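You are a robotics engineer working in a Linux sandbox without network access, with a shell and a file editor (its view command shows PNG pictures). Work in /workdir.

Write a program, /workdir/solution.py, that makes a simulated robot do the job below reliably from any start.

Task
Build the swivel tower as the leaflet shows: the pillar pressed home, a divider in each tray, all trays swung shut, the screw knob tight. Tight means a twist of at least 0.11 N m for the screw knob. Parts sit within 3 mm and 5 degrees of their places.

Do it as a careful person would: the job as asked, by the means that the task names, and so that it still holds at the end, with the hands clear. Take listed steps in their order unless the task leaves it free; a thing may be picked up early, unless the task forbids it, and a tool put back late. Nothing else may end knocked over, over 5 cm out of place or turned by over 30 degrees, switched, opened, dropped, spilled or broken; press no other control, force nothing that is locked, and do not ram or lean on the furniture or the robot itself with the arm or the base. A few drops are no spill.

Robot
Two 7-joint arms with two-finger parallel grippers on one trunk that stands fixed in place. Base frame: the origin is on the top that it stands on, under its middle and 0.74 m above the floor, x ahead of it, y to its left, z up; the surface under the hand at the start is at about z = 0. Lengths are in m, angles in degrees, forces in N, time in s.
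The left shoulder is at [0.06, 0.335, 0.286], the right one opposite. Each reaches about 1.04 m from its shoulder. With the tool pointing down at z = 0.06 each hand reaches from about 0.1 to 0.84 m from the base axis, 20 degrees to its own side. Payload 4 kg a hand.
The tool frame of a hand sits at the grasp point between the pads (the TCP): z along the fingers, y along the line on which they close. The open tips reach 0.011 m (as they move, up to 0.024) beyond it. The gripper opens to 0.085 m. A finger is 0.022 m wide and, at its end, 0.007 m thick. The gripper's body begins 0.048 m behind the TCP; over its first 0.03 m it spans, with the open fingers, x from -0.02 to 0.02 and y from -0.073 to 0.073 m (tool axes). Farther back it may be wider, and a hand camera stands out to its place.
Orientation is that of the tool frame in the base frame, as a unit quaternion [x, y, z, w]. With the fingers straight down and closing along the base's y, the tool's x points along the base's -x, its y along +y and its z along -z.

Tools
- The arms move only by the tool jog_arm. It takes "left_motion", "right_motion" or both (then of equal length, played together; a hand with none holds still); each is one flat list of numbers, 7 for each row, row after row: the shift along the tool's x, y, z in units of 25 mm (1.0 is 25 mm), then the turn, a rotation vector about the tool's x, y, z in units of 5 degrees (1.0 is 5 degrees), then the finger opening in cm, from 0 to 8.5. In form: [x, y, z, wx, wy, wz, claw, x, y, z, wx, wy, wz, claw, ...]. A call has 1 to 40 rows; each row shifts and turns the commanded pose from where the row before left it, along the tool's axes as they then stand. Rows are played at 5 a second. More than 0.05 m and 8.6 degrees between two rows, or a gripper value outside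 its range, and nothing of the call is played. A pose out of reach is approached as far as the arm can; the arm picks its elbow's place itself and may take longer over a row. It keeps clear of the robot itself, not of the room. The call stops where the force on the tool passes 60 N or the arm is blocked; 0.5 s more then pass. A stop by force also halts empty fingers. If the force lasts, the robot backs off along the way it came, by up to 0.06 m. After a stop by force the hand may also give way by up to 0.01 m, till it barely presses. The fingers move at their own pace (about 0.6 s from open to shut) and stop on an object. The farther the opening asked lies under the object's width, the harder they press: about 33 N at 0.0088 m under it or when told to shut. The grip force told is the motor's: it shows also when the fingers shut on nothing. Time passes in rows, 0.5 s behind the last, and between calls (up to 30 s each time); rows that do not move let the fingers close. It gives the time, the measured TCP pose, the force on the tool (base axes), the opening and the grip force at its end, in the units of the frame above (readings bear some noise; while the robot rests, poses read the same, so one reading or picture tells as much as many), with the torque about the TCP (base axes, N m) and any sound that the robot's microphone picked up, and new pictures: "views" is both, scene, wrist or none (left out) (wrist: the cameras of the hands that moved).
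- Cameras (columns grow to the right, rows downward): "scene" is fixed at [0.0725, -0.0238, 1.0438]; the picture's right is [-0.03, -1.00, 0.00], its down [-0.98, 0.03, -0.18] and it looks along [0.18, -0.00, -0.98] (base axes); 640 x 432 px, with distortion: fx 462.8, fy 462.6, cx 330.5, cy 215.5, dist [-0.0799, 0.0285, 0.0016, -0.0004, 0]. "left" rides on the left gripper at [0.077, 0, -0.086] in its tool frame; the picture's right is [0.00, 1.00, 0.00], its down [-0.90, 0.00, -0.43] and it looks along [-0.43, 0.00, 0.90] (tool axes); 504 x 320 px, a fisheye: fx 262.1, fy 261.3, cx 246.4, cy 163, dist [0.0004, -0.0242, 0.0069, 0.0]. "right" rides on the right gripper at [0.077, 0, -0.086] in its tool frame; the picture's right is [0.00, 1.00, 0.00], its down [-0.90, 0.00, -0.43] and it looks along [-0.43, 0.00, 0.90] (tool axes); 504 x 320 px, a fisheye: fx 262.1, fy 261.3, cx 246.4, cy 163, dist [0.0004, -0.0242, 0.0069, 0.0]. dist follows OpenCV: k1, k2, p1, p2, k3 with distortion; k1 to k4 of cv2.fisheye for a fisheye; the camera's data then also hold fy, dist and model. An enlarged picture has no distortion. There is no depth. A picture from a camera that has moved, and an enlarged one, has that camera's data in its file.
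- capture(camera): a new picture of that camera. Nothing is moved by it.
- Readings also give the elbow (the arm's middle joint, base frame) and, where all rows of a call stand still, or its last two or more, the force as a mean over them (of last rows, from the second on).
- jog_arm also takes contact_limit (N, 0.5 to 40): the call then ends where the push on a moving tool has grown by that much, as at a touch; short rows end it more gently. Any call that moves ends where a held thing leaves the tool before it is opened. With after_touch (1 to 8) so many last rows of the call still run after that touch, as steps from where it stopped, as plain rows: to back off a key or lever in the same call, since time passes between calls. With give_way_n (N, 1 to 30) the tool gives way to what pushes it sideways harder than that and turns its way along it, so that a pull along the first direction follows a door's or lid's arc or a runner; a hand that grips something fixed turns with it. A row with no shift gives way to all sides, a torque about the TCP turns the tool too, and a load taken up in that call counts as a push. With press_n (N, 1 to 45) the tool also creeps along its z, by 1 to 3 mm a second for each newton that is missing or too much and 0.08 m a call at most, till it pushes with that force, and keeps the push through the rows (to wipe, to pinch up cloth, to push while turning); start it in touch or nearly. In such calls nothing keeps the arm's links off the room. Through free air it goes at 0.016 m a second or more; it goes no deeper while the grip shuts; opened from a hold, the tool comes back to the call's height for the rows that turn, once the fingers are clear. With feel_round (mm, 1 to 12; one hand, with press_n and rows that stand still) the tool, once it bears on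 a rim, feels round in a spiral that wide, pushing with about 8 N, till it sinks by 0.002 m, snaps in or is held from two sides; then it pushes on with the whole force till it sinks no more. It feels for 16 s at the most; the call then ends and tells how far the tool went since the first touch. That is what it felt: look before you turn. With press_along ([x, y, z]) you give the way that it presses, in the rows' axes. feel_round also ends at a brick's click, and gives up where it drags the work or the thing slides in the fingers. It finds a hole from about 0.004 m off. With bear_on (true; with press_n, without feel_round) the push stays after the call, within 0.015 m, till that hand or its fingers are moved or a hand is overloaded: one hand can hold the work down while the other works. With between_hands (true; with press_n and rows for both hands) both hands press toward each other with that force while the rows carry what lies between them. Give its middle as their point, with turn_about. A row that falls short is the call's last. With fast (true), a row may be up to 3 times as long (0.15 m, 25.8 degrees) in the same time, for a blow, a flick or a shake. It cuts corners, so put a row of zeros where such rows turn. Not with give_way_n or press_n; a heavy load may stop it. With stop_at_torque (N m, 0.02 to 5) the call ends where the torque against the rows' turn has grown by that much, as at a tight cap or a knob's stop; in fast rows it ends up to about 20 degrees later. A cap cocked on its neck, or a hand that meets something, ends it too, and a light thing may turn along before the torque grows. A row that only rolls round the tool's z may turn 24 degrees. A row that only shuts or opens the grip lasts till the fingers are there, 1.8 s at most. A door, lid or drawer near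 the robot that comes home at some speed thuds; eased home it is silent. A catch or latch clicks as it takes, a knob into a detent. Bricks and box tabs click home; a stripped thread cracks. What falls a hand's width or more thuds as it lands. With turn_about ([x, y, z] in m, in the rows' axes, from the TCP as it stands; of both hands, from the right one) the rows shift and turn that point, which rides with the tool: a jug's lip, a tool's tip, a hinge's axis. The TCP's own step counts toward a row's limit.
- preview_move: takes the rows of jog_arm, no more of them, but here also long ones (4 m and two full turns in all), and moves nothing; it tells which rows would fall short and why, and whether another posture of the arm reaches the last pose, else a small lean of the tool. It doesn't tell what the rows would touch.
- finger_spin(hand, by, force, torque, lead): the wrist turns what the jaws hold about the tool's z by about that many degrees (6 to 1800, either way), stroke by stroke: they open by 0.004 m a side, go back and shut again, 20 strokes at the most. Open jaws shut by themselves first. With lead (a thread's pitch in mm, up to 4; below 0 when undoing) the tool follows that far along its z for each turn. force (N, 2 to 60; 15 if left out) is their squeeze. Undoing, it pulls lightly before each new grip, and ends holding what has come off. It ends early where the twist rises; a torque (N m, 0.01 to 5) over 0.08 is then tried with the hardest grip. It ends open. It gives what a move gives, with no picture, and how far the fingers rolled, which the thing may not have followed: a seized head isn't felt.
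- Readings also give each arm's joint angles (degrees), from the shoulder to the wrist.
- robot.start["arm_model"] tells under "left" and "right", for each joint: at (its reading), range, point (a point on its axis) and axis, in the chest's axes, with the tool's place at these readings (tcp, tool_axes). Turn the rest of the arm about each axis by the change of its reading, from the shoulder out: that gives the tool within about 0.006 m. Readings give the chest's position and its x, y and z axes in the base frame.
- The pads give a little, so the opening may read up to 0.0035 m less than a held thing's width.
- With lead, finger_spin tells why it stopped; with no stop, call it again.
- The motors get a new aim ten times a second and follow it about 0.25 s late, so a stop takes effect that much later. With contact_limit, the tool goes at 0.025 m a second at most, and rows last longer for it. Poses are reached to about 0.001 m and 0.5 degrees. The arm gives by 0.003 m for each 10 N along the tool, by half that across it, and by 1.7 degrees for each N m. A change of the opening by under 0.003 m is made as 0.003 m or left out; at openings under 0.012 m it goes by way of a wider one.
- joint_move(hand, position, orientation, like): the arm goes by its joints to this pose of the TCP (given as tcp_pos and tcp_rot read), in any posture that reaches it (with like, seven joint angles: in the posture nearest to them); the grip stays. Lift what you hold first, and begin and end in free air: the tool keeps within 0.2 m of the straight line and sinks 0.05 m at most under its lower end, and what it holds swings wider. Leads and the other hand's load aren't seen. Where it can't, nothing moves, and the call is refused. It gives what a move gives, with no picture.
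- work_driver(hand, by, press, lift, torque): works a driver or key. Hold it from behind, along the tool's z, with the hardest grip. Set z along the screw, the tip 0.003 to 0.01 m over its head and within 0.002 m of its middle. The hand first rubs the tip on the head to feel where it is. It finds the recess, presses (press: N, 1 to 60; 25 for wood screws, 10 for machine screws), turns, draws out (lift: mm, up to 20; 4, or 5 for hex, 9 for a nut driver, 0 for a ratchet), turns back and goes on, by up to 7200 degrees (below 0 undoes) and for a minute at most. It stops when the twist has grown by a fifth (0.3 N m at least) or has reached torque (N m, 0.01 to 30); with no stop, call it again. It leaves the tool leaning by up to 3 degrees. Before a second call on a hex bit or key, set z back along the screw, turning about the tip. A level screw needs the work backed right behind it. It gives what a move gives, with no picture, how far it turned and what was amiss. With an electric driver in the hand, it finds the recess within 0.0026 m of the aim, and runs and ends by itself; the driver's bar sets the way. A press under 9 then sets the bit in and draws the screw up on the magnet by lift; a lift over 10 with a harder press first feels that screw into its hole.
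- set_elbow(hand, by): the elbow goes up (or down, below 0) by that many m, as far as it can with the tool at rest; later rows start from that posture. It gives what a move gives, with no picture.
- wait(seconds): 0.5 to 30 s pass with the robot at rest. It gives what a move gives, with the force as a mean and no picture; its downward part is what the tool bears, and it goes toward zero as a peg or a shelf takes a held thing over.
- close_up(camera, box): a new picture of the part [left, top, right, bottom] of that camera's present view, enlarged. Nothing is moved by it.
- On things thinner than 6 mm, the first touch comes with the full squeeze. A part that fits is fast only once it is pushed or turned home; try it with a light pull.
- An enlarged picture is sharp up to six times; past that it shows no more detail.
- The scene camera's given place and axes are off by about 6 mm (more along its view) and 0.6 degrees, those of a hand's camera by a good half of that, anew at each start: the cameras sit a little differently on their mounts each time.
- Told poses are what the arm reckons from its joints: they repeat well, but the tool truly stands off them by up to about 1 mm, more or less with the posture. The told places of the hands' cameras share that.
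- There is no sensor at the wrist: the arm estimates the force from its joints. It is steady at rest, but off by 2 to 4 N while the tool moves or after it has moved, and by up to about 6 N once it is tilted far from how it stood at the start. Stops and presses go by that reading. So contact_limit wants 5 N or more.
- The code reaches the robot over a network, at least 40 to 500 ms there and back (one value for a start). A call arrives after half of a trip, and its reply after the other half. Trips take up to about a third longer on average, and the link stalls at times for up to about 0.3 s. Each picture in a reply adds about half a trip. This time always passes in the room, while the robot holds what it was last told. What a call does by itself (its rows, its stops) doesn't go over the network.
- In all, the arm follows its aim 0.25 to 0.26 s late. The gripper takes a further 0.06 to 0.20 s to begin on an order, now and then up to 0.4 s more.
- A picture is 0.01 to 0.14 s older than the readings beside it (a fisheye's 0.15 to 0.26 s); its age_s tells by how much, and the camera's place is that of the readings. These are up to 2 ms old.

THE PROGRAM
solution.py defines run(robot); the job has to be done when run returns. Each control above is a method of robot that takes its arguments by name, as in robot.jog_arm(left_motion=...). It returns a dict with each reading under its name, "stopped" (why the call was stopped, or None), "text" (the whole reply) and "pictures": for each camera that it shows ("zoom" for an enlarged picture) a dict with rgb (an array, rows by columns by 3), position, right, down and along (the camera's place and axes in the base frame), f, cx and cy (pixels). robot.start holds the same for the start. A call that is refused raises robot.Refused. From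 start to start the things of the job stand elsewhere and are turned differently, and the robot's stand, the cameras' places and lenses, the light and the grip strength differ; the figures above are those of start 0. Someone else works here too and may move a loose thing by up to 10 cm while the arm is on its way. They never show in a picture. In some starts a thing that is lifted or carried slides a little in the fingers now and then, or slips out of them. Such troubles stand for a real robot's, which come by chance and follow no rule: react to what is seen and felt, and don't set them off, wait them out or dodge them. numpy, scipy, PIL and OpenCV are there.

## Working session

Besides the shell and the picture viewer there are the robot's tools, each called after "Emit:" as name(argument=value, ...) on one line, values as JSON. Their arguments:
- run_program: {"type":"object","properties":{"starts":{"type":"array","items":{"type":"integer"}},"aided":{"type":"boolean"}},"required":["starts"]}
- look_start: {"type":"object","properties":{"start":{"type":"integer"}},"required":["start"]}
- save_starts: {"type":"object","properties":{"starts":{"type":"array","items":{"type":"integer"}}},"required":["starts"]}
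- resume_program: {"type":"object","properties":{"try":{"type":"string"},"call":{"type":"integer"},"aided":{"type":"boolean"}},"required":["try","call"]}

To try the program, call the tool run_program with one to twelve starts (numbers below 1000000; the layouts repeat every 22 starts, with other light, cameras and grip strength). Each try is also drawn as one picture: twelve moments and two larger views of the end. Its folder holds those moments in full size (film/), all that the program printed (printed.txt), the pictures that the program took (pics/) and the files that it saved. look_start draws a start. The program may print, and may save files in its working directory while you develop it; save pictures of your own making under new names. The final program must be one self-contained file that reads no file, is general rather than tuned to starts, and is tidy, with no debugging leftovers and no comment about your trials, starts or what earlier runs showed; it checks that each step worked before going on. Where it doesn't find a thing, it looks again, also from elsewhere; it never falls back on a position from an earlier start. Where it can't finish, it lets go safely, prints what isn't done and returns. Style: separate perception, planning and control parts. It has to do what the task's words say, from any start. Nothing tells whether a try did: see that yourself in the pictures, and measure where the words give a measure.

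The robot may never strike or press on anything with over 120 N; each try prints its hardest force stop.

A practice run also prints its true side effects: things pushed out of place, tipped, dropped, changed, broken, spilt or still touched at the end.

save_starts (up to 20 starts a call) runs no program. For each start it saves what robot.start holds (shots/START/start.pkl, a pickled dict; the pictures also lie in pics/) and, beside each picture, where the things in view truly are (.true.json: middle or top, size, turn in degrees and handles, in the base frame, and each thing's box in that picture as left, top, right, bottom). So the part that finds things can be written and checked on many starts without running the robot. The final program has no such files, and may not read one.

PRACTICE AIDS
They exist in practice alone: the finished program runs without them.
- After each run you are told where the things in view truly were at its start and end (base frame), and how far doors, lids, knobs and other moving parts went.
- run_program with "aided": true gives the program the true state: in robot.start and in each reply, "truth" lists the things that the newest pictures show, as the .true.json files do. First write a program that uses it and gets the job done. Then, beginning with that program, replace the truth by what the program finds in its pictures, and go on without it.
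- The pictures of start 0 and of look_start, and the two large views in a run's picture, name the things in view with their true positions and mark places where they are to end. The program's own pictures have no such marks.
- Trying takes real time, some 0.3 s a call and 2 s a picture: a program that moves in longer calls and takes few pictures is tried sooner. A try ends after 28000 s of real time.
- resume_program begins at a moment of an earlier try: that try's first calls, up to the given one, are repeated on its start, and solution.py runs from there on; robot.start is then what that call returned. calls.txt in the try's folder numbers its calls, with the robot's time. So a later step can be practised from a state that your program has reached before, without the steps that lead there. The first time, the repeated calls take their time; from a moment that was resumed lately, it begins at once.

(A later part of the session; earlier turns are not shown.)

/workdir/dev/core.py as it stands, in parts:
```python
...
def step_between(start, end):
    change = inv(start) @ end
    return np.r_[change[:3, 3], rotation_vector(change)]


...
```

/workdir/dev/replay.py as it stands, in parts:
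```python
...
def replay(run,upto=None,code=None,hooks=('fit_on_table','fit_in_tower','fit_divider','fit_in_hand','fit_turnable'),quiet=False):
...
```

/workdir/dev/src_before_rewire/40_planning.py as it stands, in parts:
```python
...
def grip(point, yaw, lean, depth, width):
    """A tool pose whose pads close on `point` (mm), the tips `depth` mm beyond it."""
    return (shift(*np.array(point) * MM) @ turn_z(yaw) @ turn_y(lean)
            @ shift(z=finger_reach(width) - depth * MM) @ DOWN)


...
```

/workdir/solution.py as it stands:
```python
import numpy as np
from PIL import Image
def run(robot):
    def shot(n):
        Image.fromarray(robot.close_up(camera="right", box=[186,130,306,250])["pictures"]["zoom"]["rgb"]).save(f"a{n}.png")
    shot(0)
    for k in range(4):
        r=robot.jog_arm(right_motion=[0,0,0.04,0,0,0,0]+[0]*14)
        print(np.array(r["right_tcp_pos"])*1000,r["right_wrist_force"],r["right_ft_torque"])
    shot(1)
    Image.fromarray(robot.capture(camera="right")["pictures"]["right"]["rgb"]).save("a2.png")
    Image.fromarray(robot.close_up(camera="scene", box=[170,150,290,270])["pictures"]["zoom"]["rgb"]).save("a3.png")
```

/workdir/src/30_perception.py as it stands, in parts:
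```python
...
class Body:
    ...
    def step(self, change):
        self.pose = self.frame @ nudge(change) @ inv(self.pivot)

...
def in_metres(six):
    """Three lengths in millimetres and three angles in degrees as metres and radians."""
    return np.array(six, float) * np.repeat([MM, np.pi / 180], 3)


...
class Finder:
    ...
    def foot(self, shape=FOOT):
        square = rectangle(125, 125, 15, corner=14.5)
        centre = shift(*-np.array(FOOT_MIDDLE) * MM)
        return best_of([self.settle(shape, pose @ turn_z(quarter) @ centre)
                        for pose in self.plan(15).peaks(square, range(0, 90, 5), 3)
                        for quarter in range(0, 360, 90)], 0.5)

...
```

View /workdir/dev/v.png

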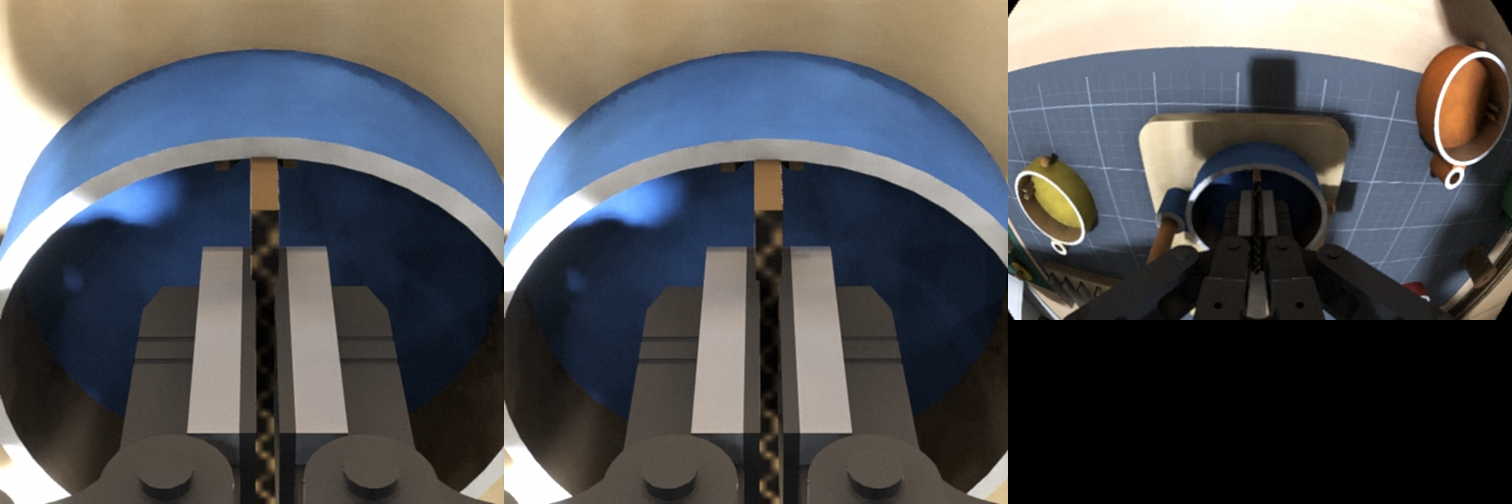

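```bash
cd /workdir/dev; cat > al.py <<'EOF'
"""al.py RUN...: foot heights and hold offsets at each align"""
from replay import *; import replay as R
mod=R.module
for run in sys.argv[1:]:
    out={'left':[],'right':[]}; mounts={}
    def module(path):
        m=mod(path); f=m.Job.align
        def g(s,step):
            r=f(s,step); h=s.hold; d=m.step_between(m.inv(h.grip.pose),m.inv(h.tool))/m.in_metres([1]*6)
            out[h.arm.side].append(f"{step.name[0] if 'div' in step.name else step.name[:2].upper()}{s.scene.foot[2,3]*1000:.1f}"+(f"({d[0]:.1f},{d[2]:.1f})" if 'div' in step.name else '')); return r
        m.Job.align=g; m.Job.tighten=lambda s,step:None
        return m
    R.module=module
    m,job,robot,ev=replay(run,None if run[-2:] not in('35','38') else 50,quiet=True,hooks=())
    for k,v in out.items(): print(run[-2:],k[0],(m.step_between(np.eye(4),job.arms[k].mount.error)/m.in_metres([1]*6)).round(1).tolist(),*v,flush=True)
EOF
export OMP_NUM_THREADS=1; (python3 al.py 024_start{41,39,33,36,37} > o1.txt 2>&1 & python3 al.py 024_start{40,22,23,24,25} > o2.txt 2>&1; wait); cat o1.txt o2.txt | sed 's/, /,/g'
```

```text
41 l [3.7,-0.3,-5.4,0.1,0.2,-0.4] PI-0.0 GR0.2 RE0.8 LI0.1
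41 r [-0.7,-0.5,-6.9,-0.1,-0.2,0.2] BL1.5 d1.8(0.6,0.2) d1.1(0.4,-0.1) d1.9(1.4,0.1) d1.6(1.2,0.1) d1.5(0.3,0.2) d1.8(0.2,0.3) YE1.7 d1.4(0.0,-0.4) OR1.4 d1.1(-0.2,-0.0) d1.2(-0.2,-0.0) KN1.6
39 l [-1.2,0.4,-7.4,0.3,-0.1,0.1] PI0.1 d0.6(1.4,0.4) d0.6(1.2,0.4) GR0.3 OR1.0 d0.3(0.3,-0.2) RE0.6 d-0.1(1.1,-0.2) LI0.5
39 r [0.2,-3.8,0.6,-0.2,-0.0,0.4] BL-1.2 d-0.7(-0.2,-0.3) YE-0.2 d-0.3(-1.1,-1.4) KN-0.5
33 l [0.6,3.3,1.5,0.1,-0.4,0.1] OR0.2 RE-0.4 d0.5(1.0,0.4) LI-0.3
33 r [-4.4,0.4,0.5,-0.3,0.2,-0.1] PI-0.6 BL-0.3 d-0.2(-0.1,-0.1) GR-0.0 d-0.1(-0.1,-0.4) YE0.6 d0.5(0.2,0.0) d-0.1(-0.6,-0.2) KN0.1
36 l [-1.5,-4.2,-6.5,0.0,0.3,-0.2] PI-1.0 BL-0.7 YE-0.5 RE0.1 LI-0.7 KN-0.0
36 r [0.7,-2.8,-1.9,0.0,-0.3,0.2] d-0.3(-0.8,-0.2) GR-1.2 d-0.5(0.1,-0.1) d-1.1(-0.1,-0.1) OR-1.2 d-1.8(0.1,0.0) d-0.4(-0.4,0.0)
37 l [1.1,0.3,0.2,-0.4,0.0,-0.1] GR-0.6 OR0.1 RE0.3
37 r [-3.4,-0.8,-7.5,-0.1,0.5,0.2] PI-0.7 BL-1.0 d-1.4(0.8,-0.0) d-1.4(0.5,-1.1) YE-0.5 d-1.8(0.4,-1.0) d-1.0(-0.1,-0.2) d-1.4(0.1,-0.2) LI-1.3 KN-0.8
40 l [1.9,-3.7,-1.6,0.1,-0.3,0.3] PI-1.3 BL-0.9 d-0.5(1.4,0.4) d-1.1(1.0,0.1) YE-0.7 d-1.8(0.6,0.1) LI-0.7
40 r [-0.3,2.0,-8.0,0.1,-0.4,-0.1] GR0.2 OR1.2 d-0.3(0.8,-1.0) RE0.2 RE-0.3 d0.2(-0.2,0.2) KN0.3
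22 l [1.3,-1.0,-4.5,-0.1,0.1,-0.2] BL-0.6 d0.0(-2.6,-0.3) d-0.7(-0.9,-0.4) YE-0.4 d0.1(-1.9,-0.8) RE0.4 KN0.0
22 r [1.5,3.1,-4.2,-0.0,0.1,-0.1] PI0.7 GR-0.0 OR0.7 d0.3(0.0,0.2) d0.4(-1.0,-0.0) LI0.3
23 l [1.1,-1.2,-9.9,-0.1,-0.1,0.1] BL0.3 d-0.2(1.6,1.3) d1.0(2.0,1.4) YE0.9 d0.8(2.1,1.7) KN0.8
23 r [1.1,-1.0,-1.1,-0.1,-0.2,-0.3] PI-0.4 GR0.7 OR0.7 d-0.2(-0.9,0.0) RE0.2 d0.2(-0.1,-0.2) LI0.5
24 l [-1.3,-2.3,-0.5,-0.0,0.1,0.2] BL-0.2 d-0.7(-0.9,0.2) d-0.2(0.2,0.1) YE0.3 d-0.1(0.9,0.4)
24 r [-0.5,-0.5,-2.1,-0.0,0.1,-0.3] PI-0.6 GR0.1 OR0.7 d-0.5(-0.2,0.0) RE-0.1 d0.2(0.0,-0.3) LI0.7 KN-0.0
25 l [0.7,-1.1,-1.5,-0.1,-0.7,0.0] PI-0.9 BL0.0 d-0.1(0.2,0.4) GR0.5 d0.1(1.4,1.1) YE0.2 d-0.0(0.3,0.5) OR-0.2
25 r [-2.6,-1.6,4.9,0.3,0.0,-0.2] d-0.4(-1.5,-1.2) RE0.7 d0.5(-0.7,-0.3) LI0.9 KN0.2
```

```bash
cd /workdir; ls; ls dev src; wc -l src/*; cat build.sh
```

```text
build.sh
dev
pics
runs
shots
solution.py
src
start0
dev:
al.py
cal003.pkl
cases.py
core.py
d1.py
d2.py
d3.py
d4.py
d5.py
data
dcases.py
e1.py
ed.py
exp_collect.py
exp_drop.py
exp_knob.py
exp_pix.py
exp_rescue.py
heap.py
hv.py
kin.py
layouts.py
lg.py
lib0.py
lib1.py
m0.png
m12.png
m18.png
m6.png
mksurvey.py
mock.py
mock2.py
mockall.sh
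mont.py
o1.txt
o2.txt
r1.py
r10.py
r2.py
r3.py
r4.py
r5.py
r6.py
r7.py
r8.py
r9.py
rec.py
rect.py
replay.py
resume.sh
rs.py
rs1.py
rs2.py
rs3.py
rs4.py
rs5.py
rs6.py
show.py
snap.py
snap_015_start0_274.pkl
sp.py
src_base1
src_before_rescue
src_before_rewire
src_before_strays
src_strays_wired
st.py
st2.py
st3.py
st4.py
st5.py
st6.py
st7.py
surv.py
sv.py
sv2.py
t1.py
t10.py
t11.py
t12.py
t13.py
t14.py
t15.py
t16.py
t17.py
t18.py
t19.py
t2.py
t20.py
t21.py
t22.py
t23.py
t24.py
t25.py
t26.py
t27.py
t28.py
t29.py
t3.py
t30.py
t31.py
t32.py
t33.py
t4.py
t5.py
t6.py
t7.py
t8.py
t9.py
tr.py
util.py
v.png
v1.png
why.py
why2.py

src:
00_head.py
10_geometry.py
20_shapes.py
30_perception.py
40_planning.py
50_control.py
60_job.py
    27 src/00_head.py
   157 src/10_geometry.py
   283 src/20_shapes.py
   877 src/30_perception.py
   736 src/40_planning.py
   169 src/50_control.py
   664 src/60_job.py
  2913 total
#!/bin/bash
# build.sh [dev-file ...]: concatenates src/*.py (+ dev extras) into solution.py
cd /workdir; cat src/*.py "$@" > solution.py; cat src/*.py > dev/core.py
```

```bash
cd /workdir; cat src/00_head* src/10_geometry* src/20_shapes*
```

```text
"""Builds the swivel tower: pillar, five trays with a divider each, lid and screw knob.

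The file has five parts: geometry, the shapes of the parts and of the hand, perception
(outlines fitted to pictures), planning (grips and arm routes), control (the robot's calls),
and then the job that ties them together.  Lengths are in metres and angles in degrees.
"""
import colorsys
import contextlib
import functools
import itertools
import operator
from dataclasses import dataclass, field, replace

import cv2
import numpy as np
from scipy.spatial.distance import cdist
from scipy.spatial.transform import Rotation

MM = 0.001


class Trouble(Exception):
    """A step did not work; the message says how."""


class Defeat(Exception):
    """The job cannot be finished; the message says why."""


# ======================================================================================
# Geometry
# ======================================================================================

inv = np.linalg.inv
norm = np.linalg.norm


def shift(x=0.0, y=0.0, z=0.0):
    pose = np.eye(4)
    pose[:3, 3] = x, y, z
    return pose


def turn(vector):
    """The pose of a rotation vector given in radians."""
    pose = np.eye(4)
    pose[:3, :3] = cv2.Rodrigues(np.array(vector, float))[0]
    return pose


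def turn_x(angle):
    return turn([np.radians(angle), 0, 0])


def turn_y(angle):
    return turn([0, np.radians(angle), 0])


def turn_z(angle):
    return turn([0, 0, np.radians(angle)])


def rotation_vector(pose):
    return Rotation.from_matrix(pose[:3, :3]).as_rotvec()


def nudge(step):
    """The pose of a small step: three shifts and a rotation vector."""
    return shift(*step[:3]) @ turn(step[3:])


def step_between(start, end):
    change = inv(start) @ end
    return np.r_[change[:3, 3], rotation_vector(change)]


def place(pose, points):
    return np.asarray(points, float) @ pose[:3, :3].T + pose[:3, 3]


def yaw_of(pose):
    return np.degrees(np.arctan2(pose[1, 0], pose[0, 0]))


def tilt_of(pose):
    return np.degrees(np.arccos(np.clip(pose[2, 2], -1, 1)))


def wrap(angle):
    return (angle + 180) % 360 - 180


def apart(a, b):
    """The level distance between two poses."""
    return norm(a[:2, 3] - b[:2, 3])


def levelled(pose, height=0.0):
    """The pose without its tilt, at a given height."""
    return shift(*pose[:2, 3], height) @ turn_z(yaw_of(pose))


def unit(vectors):
    return vectors / (norm(vectors, axis=-1, keepdims=True) + 1e-12)


DOWN = turn_y(180)


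@dataclass
class Solid:
    """A box, or a cylinder or tube along its own z, round the origin of `pose`."""
    pose: np.ndarray
    half: np.ndarray
    round: bool = False
    bore: float = 0.0

    def moved(self, pose):
        return Solid(pose @ self.pose, self.half, self.round, self.bore)

    def local(self, points):
        return (points - self.pose[:3, 3]) @ self.pose[:3, :3]

    def distance(self, points):
        """Signed distances of points from the surface."""
        p = self.local(points)
        out = abs(p) - self.half
        if self.round:
            radius = np.hypot(p[..., 0], p[..., 1])
            aside = np.maximum(radius - self.half[0], self.bore - radius if self.bore else -1)
            out = np.stack([aside, out[..., 2]], -1)
        return norm(np.maximum(out, 0), axis=-1) + np.minimum(out.max(-1), 0)

    def hides(self, eye, points, depth=1.5 * MM):
        """Whether the sight line to each point runs through more than `depth` of the solid."""
        start = self.local(eye)
        ray = self.local(points) - start + 1e-12
        low, high = (-self.half - start) / ray, (self.half - start) / ray
        enter = np.maximum(np.minimum(low, high).max(-1), 0)
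        leave = np.minimum(np.maximum(low, high).min(-1), 1)

        def within(radius):
            a, b = (ray[..., :2] ** 2).sum(-1), ray[..., :2] @ start[:2]
            root = np.sqrt(np.maximum(b * b - a * (start[:2] @ start[:2] - radius ** 2), 0))
            return np.clip((root - b) / a, enter, leave) - np.clip((-root - b) / a, enter, leave)

        share = within(self.half[0]) if self.round else leave - enter
        if self.bore:
            share -= within(self.bore)
        return share * norm(ray, axis=-1) > depth

    def surface(self, spacing):
        """Points spread over the surface."""
        ticks = [np.linspace(-1, 1, int(np.ceil(2 * h / spacing)) + 1) for h in self.half]
        grid = np.stack(np.meshgrid(*ticks), -1).reshape(-1, 3)
        grid = grid[abs(grid).max(1) == 1]
        if self.round:
            grid[:, :2] = unit(grid[:, :2]) * abs(grid[:, :2]).max(1, keepdims=True)
        return place(self.pose, grid * self.half)


def box(x, y, z):
    """A box from its three spans in millimetres."""
    spans = np.array([x, y, z], float) * MM
    return Solid(shift(*spans.mean(1)), abs(spans[:, 1] - spans[:, 0]) / 2)


def cylinder(radius, z, at=(0, 0), bore=0):
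    """An upright cylinder or tube, in millimetres."""
    half = np.array([radius, radius, abs(z[1] - z[0]) / 2]) * MM
    return Solid(shift(at[0] * MM, at[1] * MM, np.mean(z) * MM), half, True, bore * MM)


def bar(start, end, width, thickness):
    """A box between two (y, z) points that is `width` wide along x, in millimetres."""
    start, end = np.array(start, float), np.array(end, float)
    angle = np.degrees(np.arctan2(*(end - start)[::-1]))
    half = np.array([width, norm(end - start), thickness]) / 2 * MM
    return Solid(shift(0, *(start + end) / 2 * MM) @ turn_x(angle), half)


def clearance(points, solids):
    """The least distance between points and solids."""
    return min((solid.distance(points).min() for solid in solids), default=1.0)


# ======================================================================================
# Shapes of the parts and of the hand (in millimetres)
#
# Foot, trays, dividers and lid share one frame: the origin is under the middle of a tray,
# y points to the rod and -x to the pillar.
# ======================================================================================

ROD_AT, PEG_AT = (0, 52), (-49.5, 0)
ROD, PEG = shift(0, ROD_AT[1] * MM), shift(PEG_AT[0] * MM)
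FOOT_TOP, TRAY_HEIGHT, TRAY_FLOOR = 15 * MM, 24 * MM, 3 * MM
ROD_SHOULDER, STUD_TOP, PEG_TOP, STAND_TOP = 140 * MM, 152 * MM, 29 * MM, 4 * MM
LID_SEAT, THREAD_START, THREAD_END, THREAD_PITCH = 135.5 * MM, 149.3 * MM, 143.3 * MM, MM
TRAY_HUES = {"blue tray": 220, "green tray": 135, "yellow tray": 47, "orange tray": 23,
             "red tray": 1}


def swung(angle, height=0.0):
    """The pose in the tower of a tray that is swung open by an angle."""
    return shift(z=height) @ ROD @ turn_z(angle) @ inv(ROD)


def arc(radius, z, at=(0, 0), span=(0, 360), white=0, spacing=4):
    """Edge samples (point, direction, white) along a level circle.

    `white` is 1 where the inner side is the whiter one, -1 for the outer side, 0 if unknown.
    """
    length = np.radians(span[1] - span[0])
    count = max(int(np.ceil(length * radius / spacing)), int(np.ceil(length * 2.5)))
    angle = np.radians(span[0]) + (np.arange(count) + 0.5) * length / count
    c, s, one = np.cos(angle), np.sin(angle), np.ones(count)
    points = np.stack([at[0] + radius * c, at[1] + radius * s, z * one], 1) * MM
    return np.c_[points, -s, c, 0 * one, white * one]


def line(start, end, white=0, spacing=4):
    """Edge samples along a line; `white` is 1 where its left side is the whiter one."""
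    start, end = np.array(start, float), np.array(end, float)
    count = int(np.ceil(norm(end - start) / spacing))
    points = start + ((np.arange(count) + 0.5) / count)[:, None] * (end - start)
    return np.c_[points * MM, np.tile(np.r_[unit(end - start), white], (count, 1))]


def polygon(corners, white=0, spacing=4):
    return np.vstack([line(*ends, white, spacing) for ends in zip(corners, corners[1:])])


def rectangle(width, length, z, at=(0, 0), corner=0, white=0):
    """Edge samples round a level rectangle with rounded corners."""
    x, y = width / 2 - corner, length / 2 - corner
    centres = np.array([(x, y), (-x, y), (-x, -y), (x, -y)]) + at
    edges = []
    for k, out in enumerate(np.array([(0, 1), (-1, 0), (0, -1), (1, 0)]) * corner):
        edges.append(line([*centres[k] + out, z], [*centres[(k + 1) % 4] + out, z], white))
        if corner:
            edges.append(arc(corner, z, centres[k], (90 * k, 90 * k + 90), white))
    return np.vstack(edges)


@dataclass
class Post:
    """A bare upright cylinder, which shows as two lines."""
    radius: float
    span: tuple
    at: tuple = (0, 0)
    spacing: float = 4

    def samples(self, eye):
        toward = eye[:2] / MM - self.at
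        lean = np.arccos(self.radius / max(norm(toward), self.radius))
        angles = np.arctan2(toward[1], toward[0]) + np.array([lean, -lean])
        sides = np.array(self.at) + self.radius * np.c_[np.cos(angles), np.sin(angles)]
        return np.vstack([line([*side, self.span[0]], [*side, self.span[1]], 0, self.spacing)
                          for side in sides])


@dataclass
class Cap:
    """A short upright cylinder with rounded edges, which shows as one closed curve."""
    radius: float
    span: tuple
    rounding: float

    def samples(self, eye):
        ring = arc(self.radius - self.rounding, np.mean(self.span), spacing=1.5)
        points, out = ring[:, :3], unit(ring[:, :3] * [1, 1, 0])
        sight = unit(eye - points)
        normal = unit(out * sight[:, 2:] - np.outer((out * sight).sum(1), [0, 0, 1]))
        normal *= np.sign(sight[:, 2:])
        rise = np.sign(normal[:, 2]) * (np.ptp(self.span) / 2 - self.rounding)
        points = points + (np.outer(rise, [0, 0, 1]) + normal * self.rounding) * MM
        return np.c_[points, np.cross(sight, normal), ring[:, 6]]


class Dome(Cap):
    """The upper edge of a cap alone."""

    def samples(self, eye):
        samples = super().samples(eye)
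        return samples[samples[:, 2] > np.mean(self.span) * MM]


@dataclass(eq=False)
class Shape:
    """What a part looks like and the room that it takes."""
    edges: list                                  # sharp edges, as arrays of samples
    solids: list
    curved: list = field(default_factory=list)   # posts, caps and pieces

    def samples(self, eye):
        """All edge samples as seen from `eye`, a point in the shape's frame."""
        return np.vstack([*self.edges, *(surface.samples(eye) for surface in self.curved)])

    def marks(self):
        """The shape less its first outline, the round middle that matches at any turn."""
        return Shape(self.edges[1:], self.solids, self.curved)

    def skin(self):
        """A few points that span the shape."""
        return np.vstack([solid.surface(0.025) for solid in self.solids])

    def middle(self):
        skin = self.skin()
        return shift(*(skin.min(0) + skin.max(0)) / 2)

    def extended(self, edges=(), curved=()):
        return Shape([*self.edges, *edges], self.solids, [*self.curved, *curved])


@dataclass
class Piece:
    """The outline of a shape that sits at a pose within another shape."""
    shape: Shape
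    pose: np.ndarray

    def samples(self, eye):
        samples = self.shape.samples(place(inv(self.pose), eye))
        return np.c_[place(self.pose, samples[:, :3]), samples[:, 3:6] @ self.pose[:3, :3].T,
                     samples[:, 6]]


FOOT_MIDDLE = (-6.5, 8.5)
FOOT_OUTLINE = rectangle(124, 126, 15, FOOT_MIDDLE, corner=14.5)
FOOT = Shape(
    [FOOT_OUTLINE, arc(2, 152, ROD_AT, spacing=1.5), arc(3.2, 29, PEG_AT, spacing=2)],
    [box((-68.5, 55.5), (-54.5, 71.5), (0, 15)), cylinder(5, (15, 140), ROD_AT),
     cylinder(3, (140, 151), ROD_AT), cylinder(4, (15, 28), PEG_AT)],
    [Post(5, (18, 137), ROD_AT), Post(3, (142, 150), ROD_AT), Post(4.3, (16, 26), PEG_AT)])

TRAY_RIM = np.vstack([arc(41, 24, span=(105, 435), white=1), arc(37.8, 24, white=-1)])
TRAY_SLEEVE = np.vstack([arc(9.55, 24, ROD_AT, (-50, 230), white=1, spacing=2),
                         arc(5.4, 24, ROD_AT, white=-1, spacing=2)])
HANDLE = Piece(Shape([arc(4.6, 43, spacing=1.5), arc(4.6, 46.7, spacing=1.5)], [],
                     [Post(4.6, (43.3, 46.4), spacing=0.8)]), shift(z=12 * MM) @ turn_x(90))
RIM = Shape([TRAY_RIM], [])
TRAY = Shape([TRAY_RIM, TRAY_SLEEVE],
             [cylinder(41, (0, 24), bore=37.7), cylinder(41, (0, 3)),
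              cylinder(9.5, (0, 24), ROD_AT), cylinder(4.5, (41, 48.5)).moved(HANDLE.pose)],
             [HANDLE])


CREST_AT, CREST_PITCH, CREST_COUNT = 0.94, 3.885, 19    # the middle crest of a divider's flute


def flute(x):
    """How far the wave of corrugated card lies from the middle of a divider's top edge."""
    return -1.2 * np.cos(np.pi * (x - CREST_AT) / CREST_PITCH)


DIVIDER = Shape([rectangle(74, 3, 20)], [box((-37, 37), (-1.5, 1.5), (0, 20))])

SLOT_LINES = np.vstack([line((-37, y, 28), (37, y, 28)) for y in range(-52, 53, 26)])
SLOTS = [shift(0, y * MM, 8 * MM) for y in range(52, -53, -26)]
RACK = Shape([rectangle(90, 128, 14, white=1)], [box((-45, 45), (-64, 64), (0, 14))])

STAND_OUTLINE = rectangle(40, 40, 4)
STAND = Shape([STAND_OUTLINE], [box((-20, 20), (-20, 20), (0, 4)), cylinder(4, (4, 18))])

PILLAR = Shape(
    [arc(8, 120.5, spacing=2), arc(2.6, 129, spacing=2), arc(8, 0.3, spacing=1.5)],
    [cylinder(8, (0, 120.5)), cylinder(4, (120.5, 128))],
    [Post(8, (2, 119)), Post(4, (121, 126))])


def lid_ears(z):
    return [arc(12.5, z, ROD_AT, (-5, 185), spacing=2), arc(5.4, z, ROD_AT, spacing=2),
            arc(11, z, PEG_AT, (85, 275), spacing=2), arc(4.6, z, PEG_AT, spacing=2)]


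LID_DISC = np.vstack([arc(42, 7, span=(112, 157)), arc(42, 7, span=(203, 428))])
LID = Shape([LID_DISC, *lid_ears(7), arc(8.6, 24)],
            [cylinder(42, (0, 7)), cylinder(12.5, (3, 7), ROD_AT), cylinder(11, (3, 7), PEG_AT),
             cylinder(8.5, (7, 24))])

KNOB = Shape([], [cylinder(13, (10, 19)), cylinder(9, (0, 21))], [Cap(14, (6.5, 21), 3)])


@dataclass
class Looks:
    """How a part looks from any side."""
    shape: Shape
    patches: np.ndarray    # samples just under the surfaces that have the part's colour
    spin: float            # the least turn about its z that leaves it the same
    twins: tuple = ()      # other poses in which it looks nearly the same
    voids: tuple = ()      # samples of where its straight edges must have ended


class Face:
    """The outline of that white face of a divider which is turned toward the eye."""

    def samples(self, eye):
        side = np.copysign(1, eye[1])
        corners = (37, 20), (-37, 20), (-37, 2), (-35, 0), (35, 0), (37, 2), (37, 20)
        return polygon([(x, 1.5 * side, z) for x, z in corners], -side, 2)


LOOKS = {
    PILLAR: Looks(PILLAR.extended([arc(4, 120.5, spacing=2)]),
                  np.vstack([*(arc(7.7, z) for z in range(20, 101, 20)), arc(6, 0.2), arc(6, 120.3)]), 0,
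                  [shift(z=120.5 * MM) @ turn_x(180)]),
    TRAY: Looks(TRAY.extended([arc(41, 0, span=(105, 435)), arc(5.4, 0, ROD_AT, spacing=2),
                               arc(9.5, 0, ROD_AT, (-50, 230), spacing=2)],
                              [Post(41, (0, 24)), Post(9.5, (0, 24), ROD_AT)]),
                np.vstack([arc(18, 2.7, spacing=1), arc(18, 0.3, spacing=1), arc(40.7, 12)]), 360,
                [turn_z(angle) for angle in range(20, 360, 20)]),
    DIVIDER: Looks(Shape([], DIVIDER.solids, [Face()]),
                   np.vstack([line((-30, y, 10), (30, y, 10)) for y in (1.1, -1.1)]), 180,
                   [shift(z=20 * MM) @ turn_y(180)],
                   [line((42 * end, 0, z), (54 * end, 0, z)) for end in (1, -1) for z in (0, 20)]),
    LID: Looks(LID.extended([arc(42, 0), *lid_ears(3)], [Post(8.5, (8, 23))]),
               np.vstack([arc(26, 6.8), arc(26, 0.2)]), 360),
    KNOB: Looks(Shape([arc(9, 0, spacing=1.5), arc(14, 8, spacing=1.5)],
                      [cylinder(13.5, (8, 19.5)), cylinder(11.3, (5.8, 21)), cylinder(9, (0, 6))],
                      [Dome(14, (8, 21), 3), Post(14, (8.5, 17.5), spacing=1.5),
                       Post(9, (0.5, 3.5), spacing=1.5)]),
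                np.vstack([arc(13.2, 14), arc(9, 20.8), arc(7, 0.2)]), 0,
                [shift(z=10.5 * MM) @ turn_z(yaw) @ turn_y(tilt) @ shift(z=-10.5 * MM)
                 for tilt, count in ((45, 8), (90, 12), (135, 8), (180, 1))
                 for yaw in np.arange(count) * 360 / count])}


def finger_reach(gap):
    """How far the finger tips stand beyond the TCP at an opening."""
    return (np.sqrt(57.15 ** 2 - (gap / MM / 2 - 5.5) ** 2) - 33.2) * MM


def pad_outline(gap):
    """The edges of both pads that the hand's camera sees, in the tool frame."""
    tip, edges = finger_reach(gap) / MM - 0.4, []
    for inner, outer in np.outer((1, -1), gap / MM / 2 + np.array([0, 8.3])):
        corners = [(-10.1, inner, tip - 35.1), (-10.1, inner, tip), (9.3, inner, tip),
                   (9.3, outer, tip), (9.3, outer, tip - 35.1), (9.3, inner, tip - 35.1)]
        edges.append(polygon(corners, spacing=1.5))
    return Shape(edges, [])


def finger_solids(gap):
    """The parts of both fingers that go down round a thing, in the tool frame."""
    inner, tip = gap / MM / 2, finger_reach(gap) / MM
    return [box((-11, 11), (side * inner, side * (inner + thickness)), span)
            for side in (1, -1)
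            for thickness, span in ((6.5, (tip - 7, tip)), (12.5, (tip - 44, tip - 7)))]


def hand_solids(gap):
    """The gripper behind its fingers, with the camera and the wrist, in the tool frame."""
    inner, tip = gap / MM / 2, finger_reach(gap) / MM
    knuckle = 57 + 10 * gap / 0.085
    solids = [box((-30, 30), (-42, 42), (-105, -68)), cylinder(40, (-290, -105)),
              box((-57, -31), (-17, 17), (-125, -87)), box((62, 100), (-14, 14), (-120, -93)),
              box((30, 82), (-48, 48), (-176, -140))]
    for side in (1, -1):
        joint = (side * (inner + 8), tip - 44)
        solids += [bar(joint, (side * 13, -78), 39, 12),
                   bar((side * (inner + 14), tip - 40), (side * knuckle, -62), 27, 14),
                   bar((side * (knuckle + 4), -58), (side * 32, -92), 27, 16)]
    return solids


def hand_at(pose, gap):
    """The solids of a whole hand."""
    return [solid.moved(pose) for solid in hand_solids(gap) + finger_solids(gap)]
```

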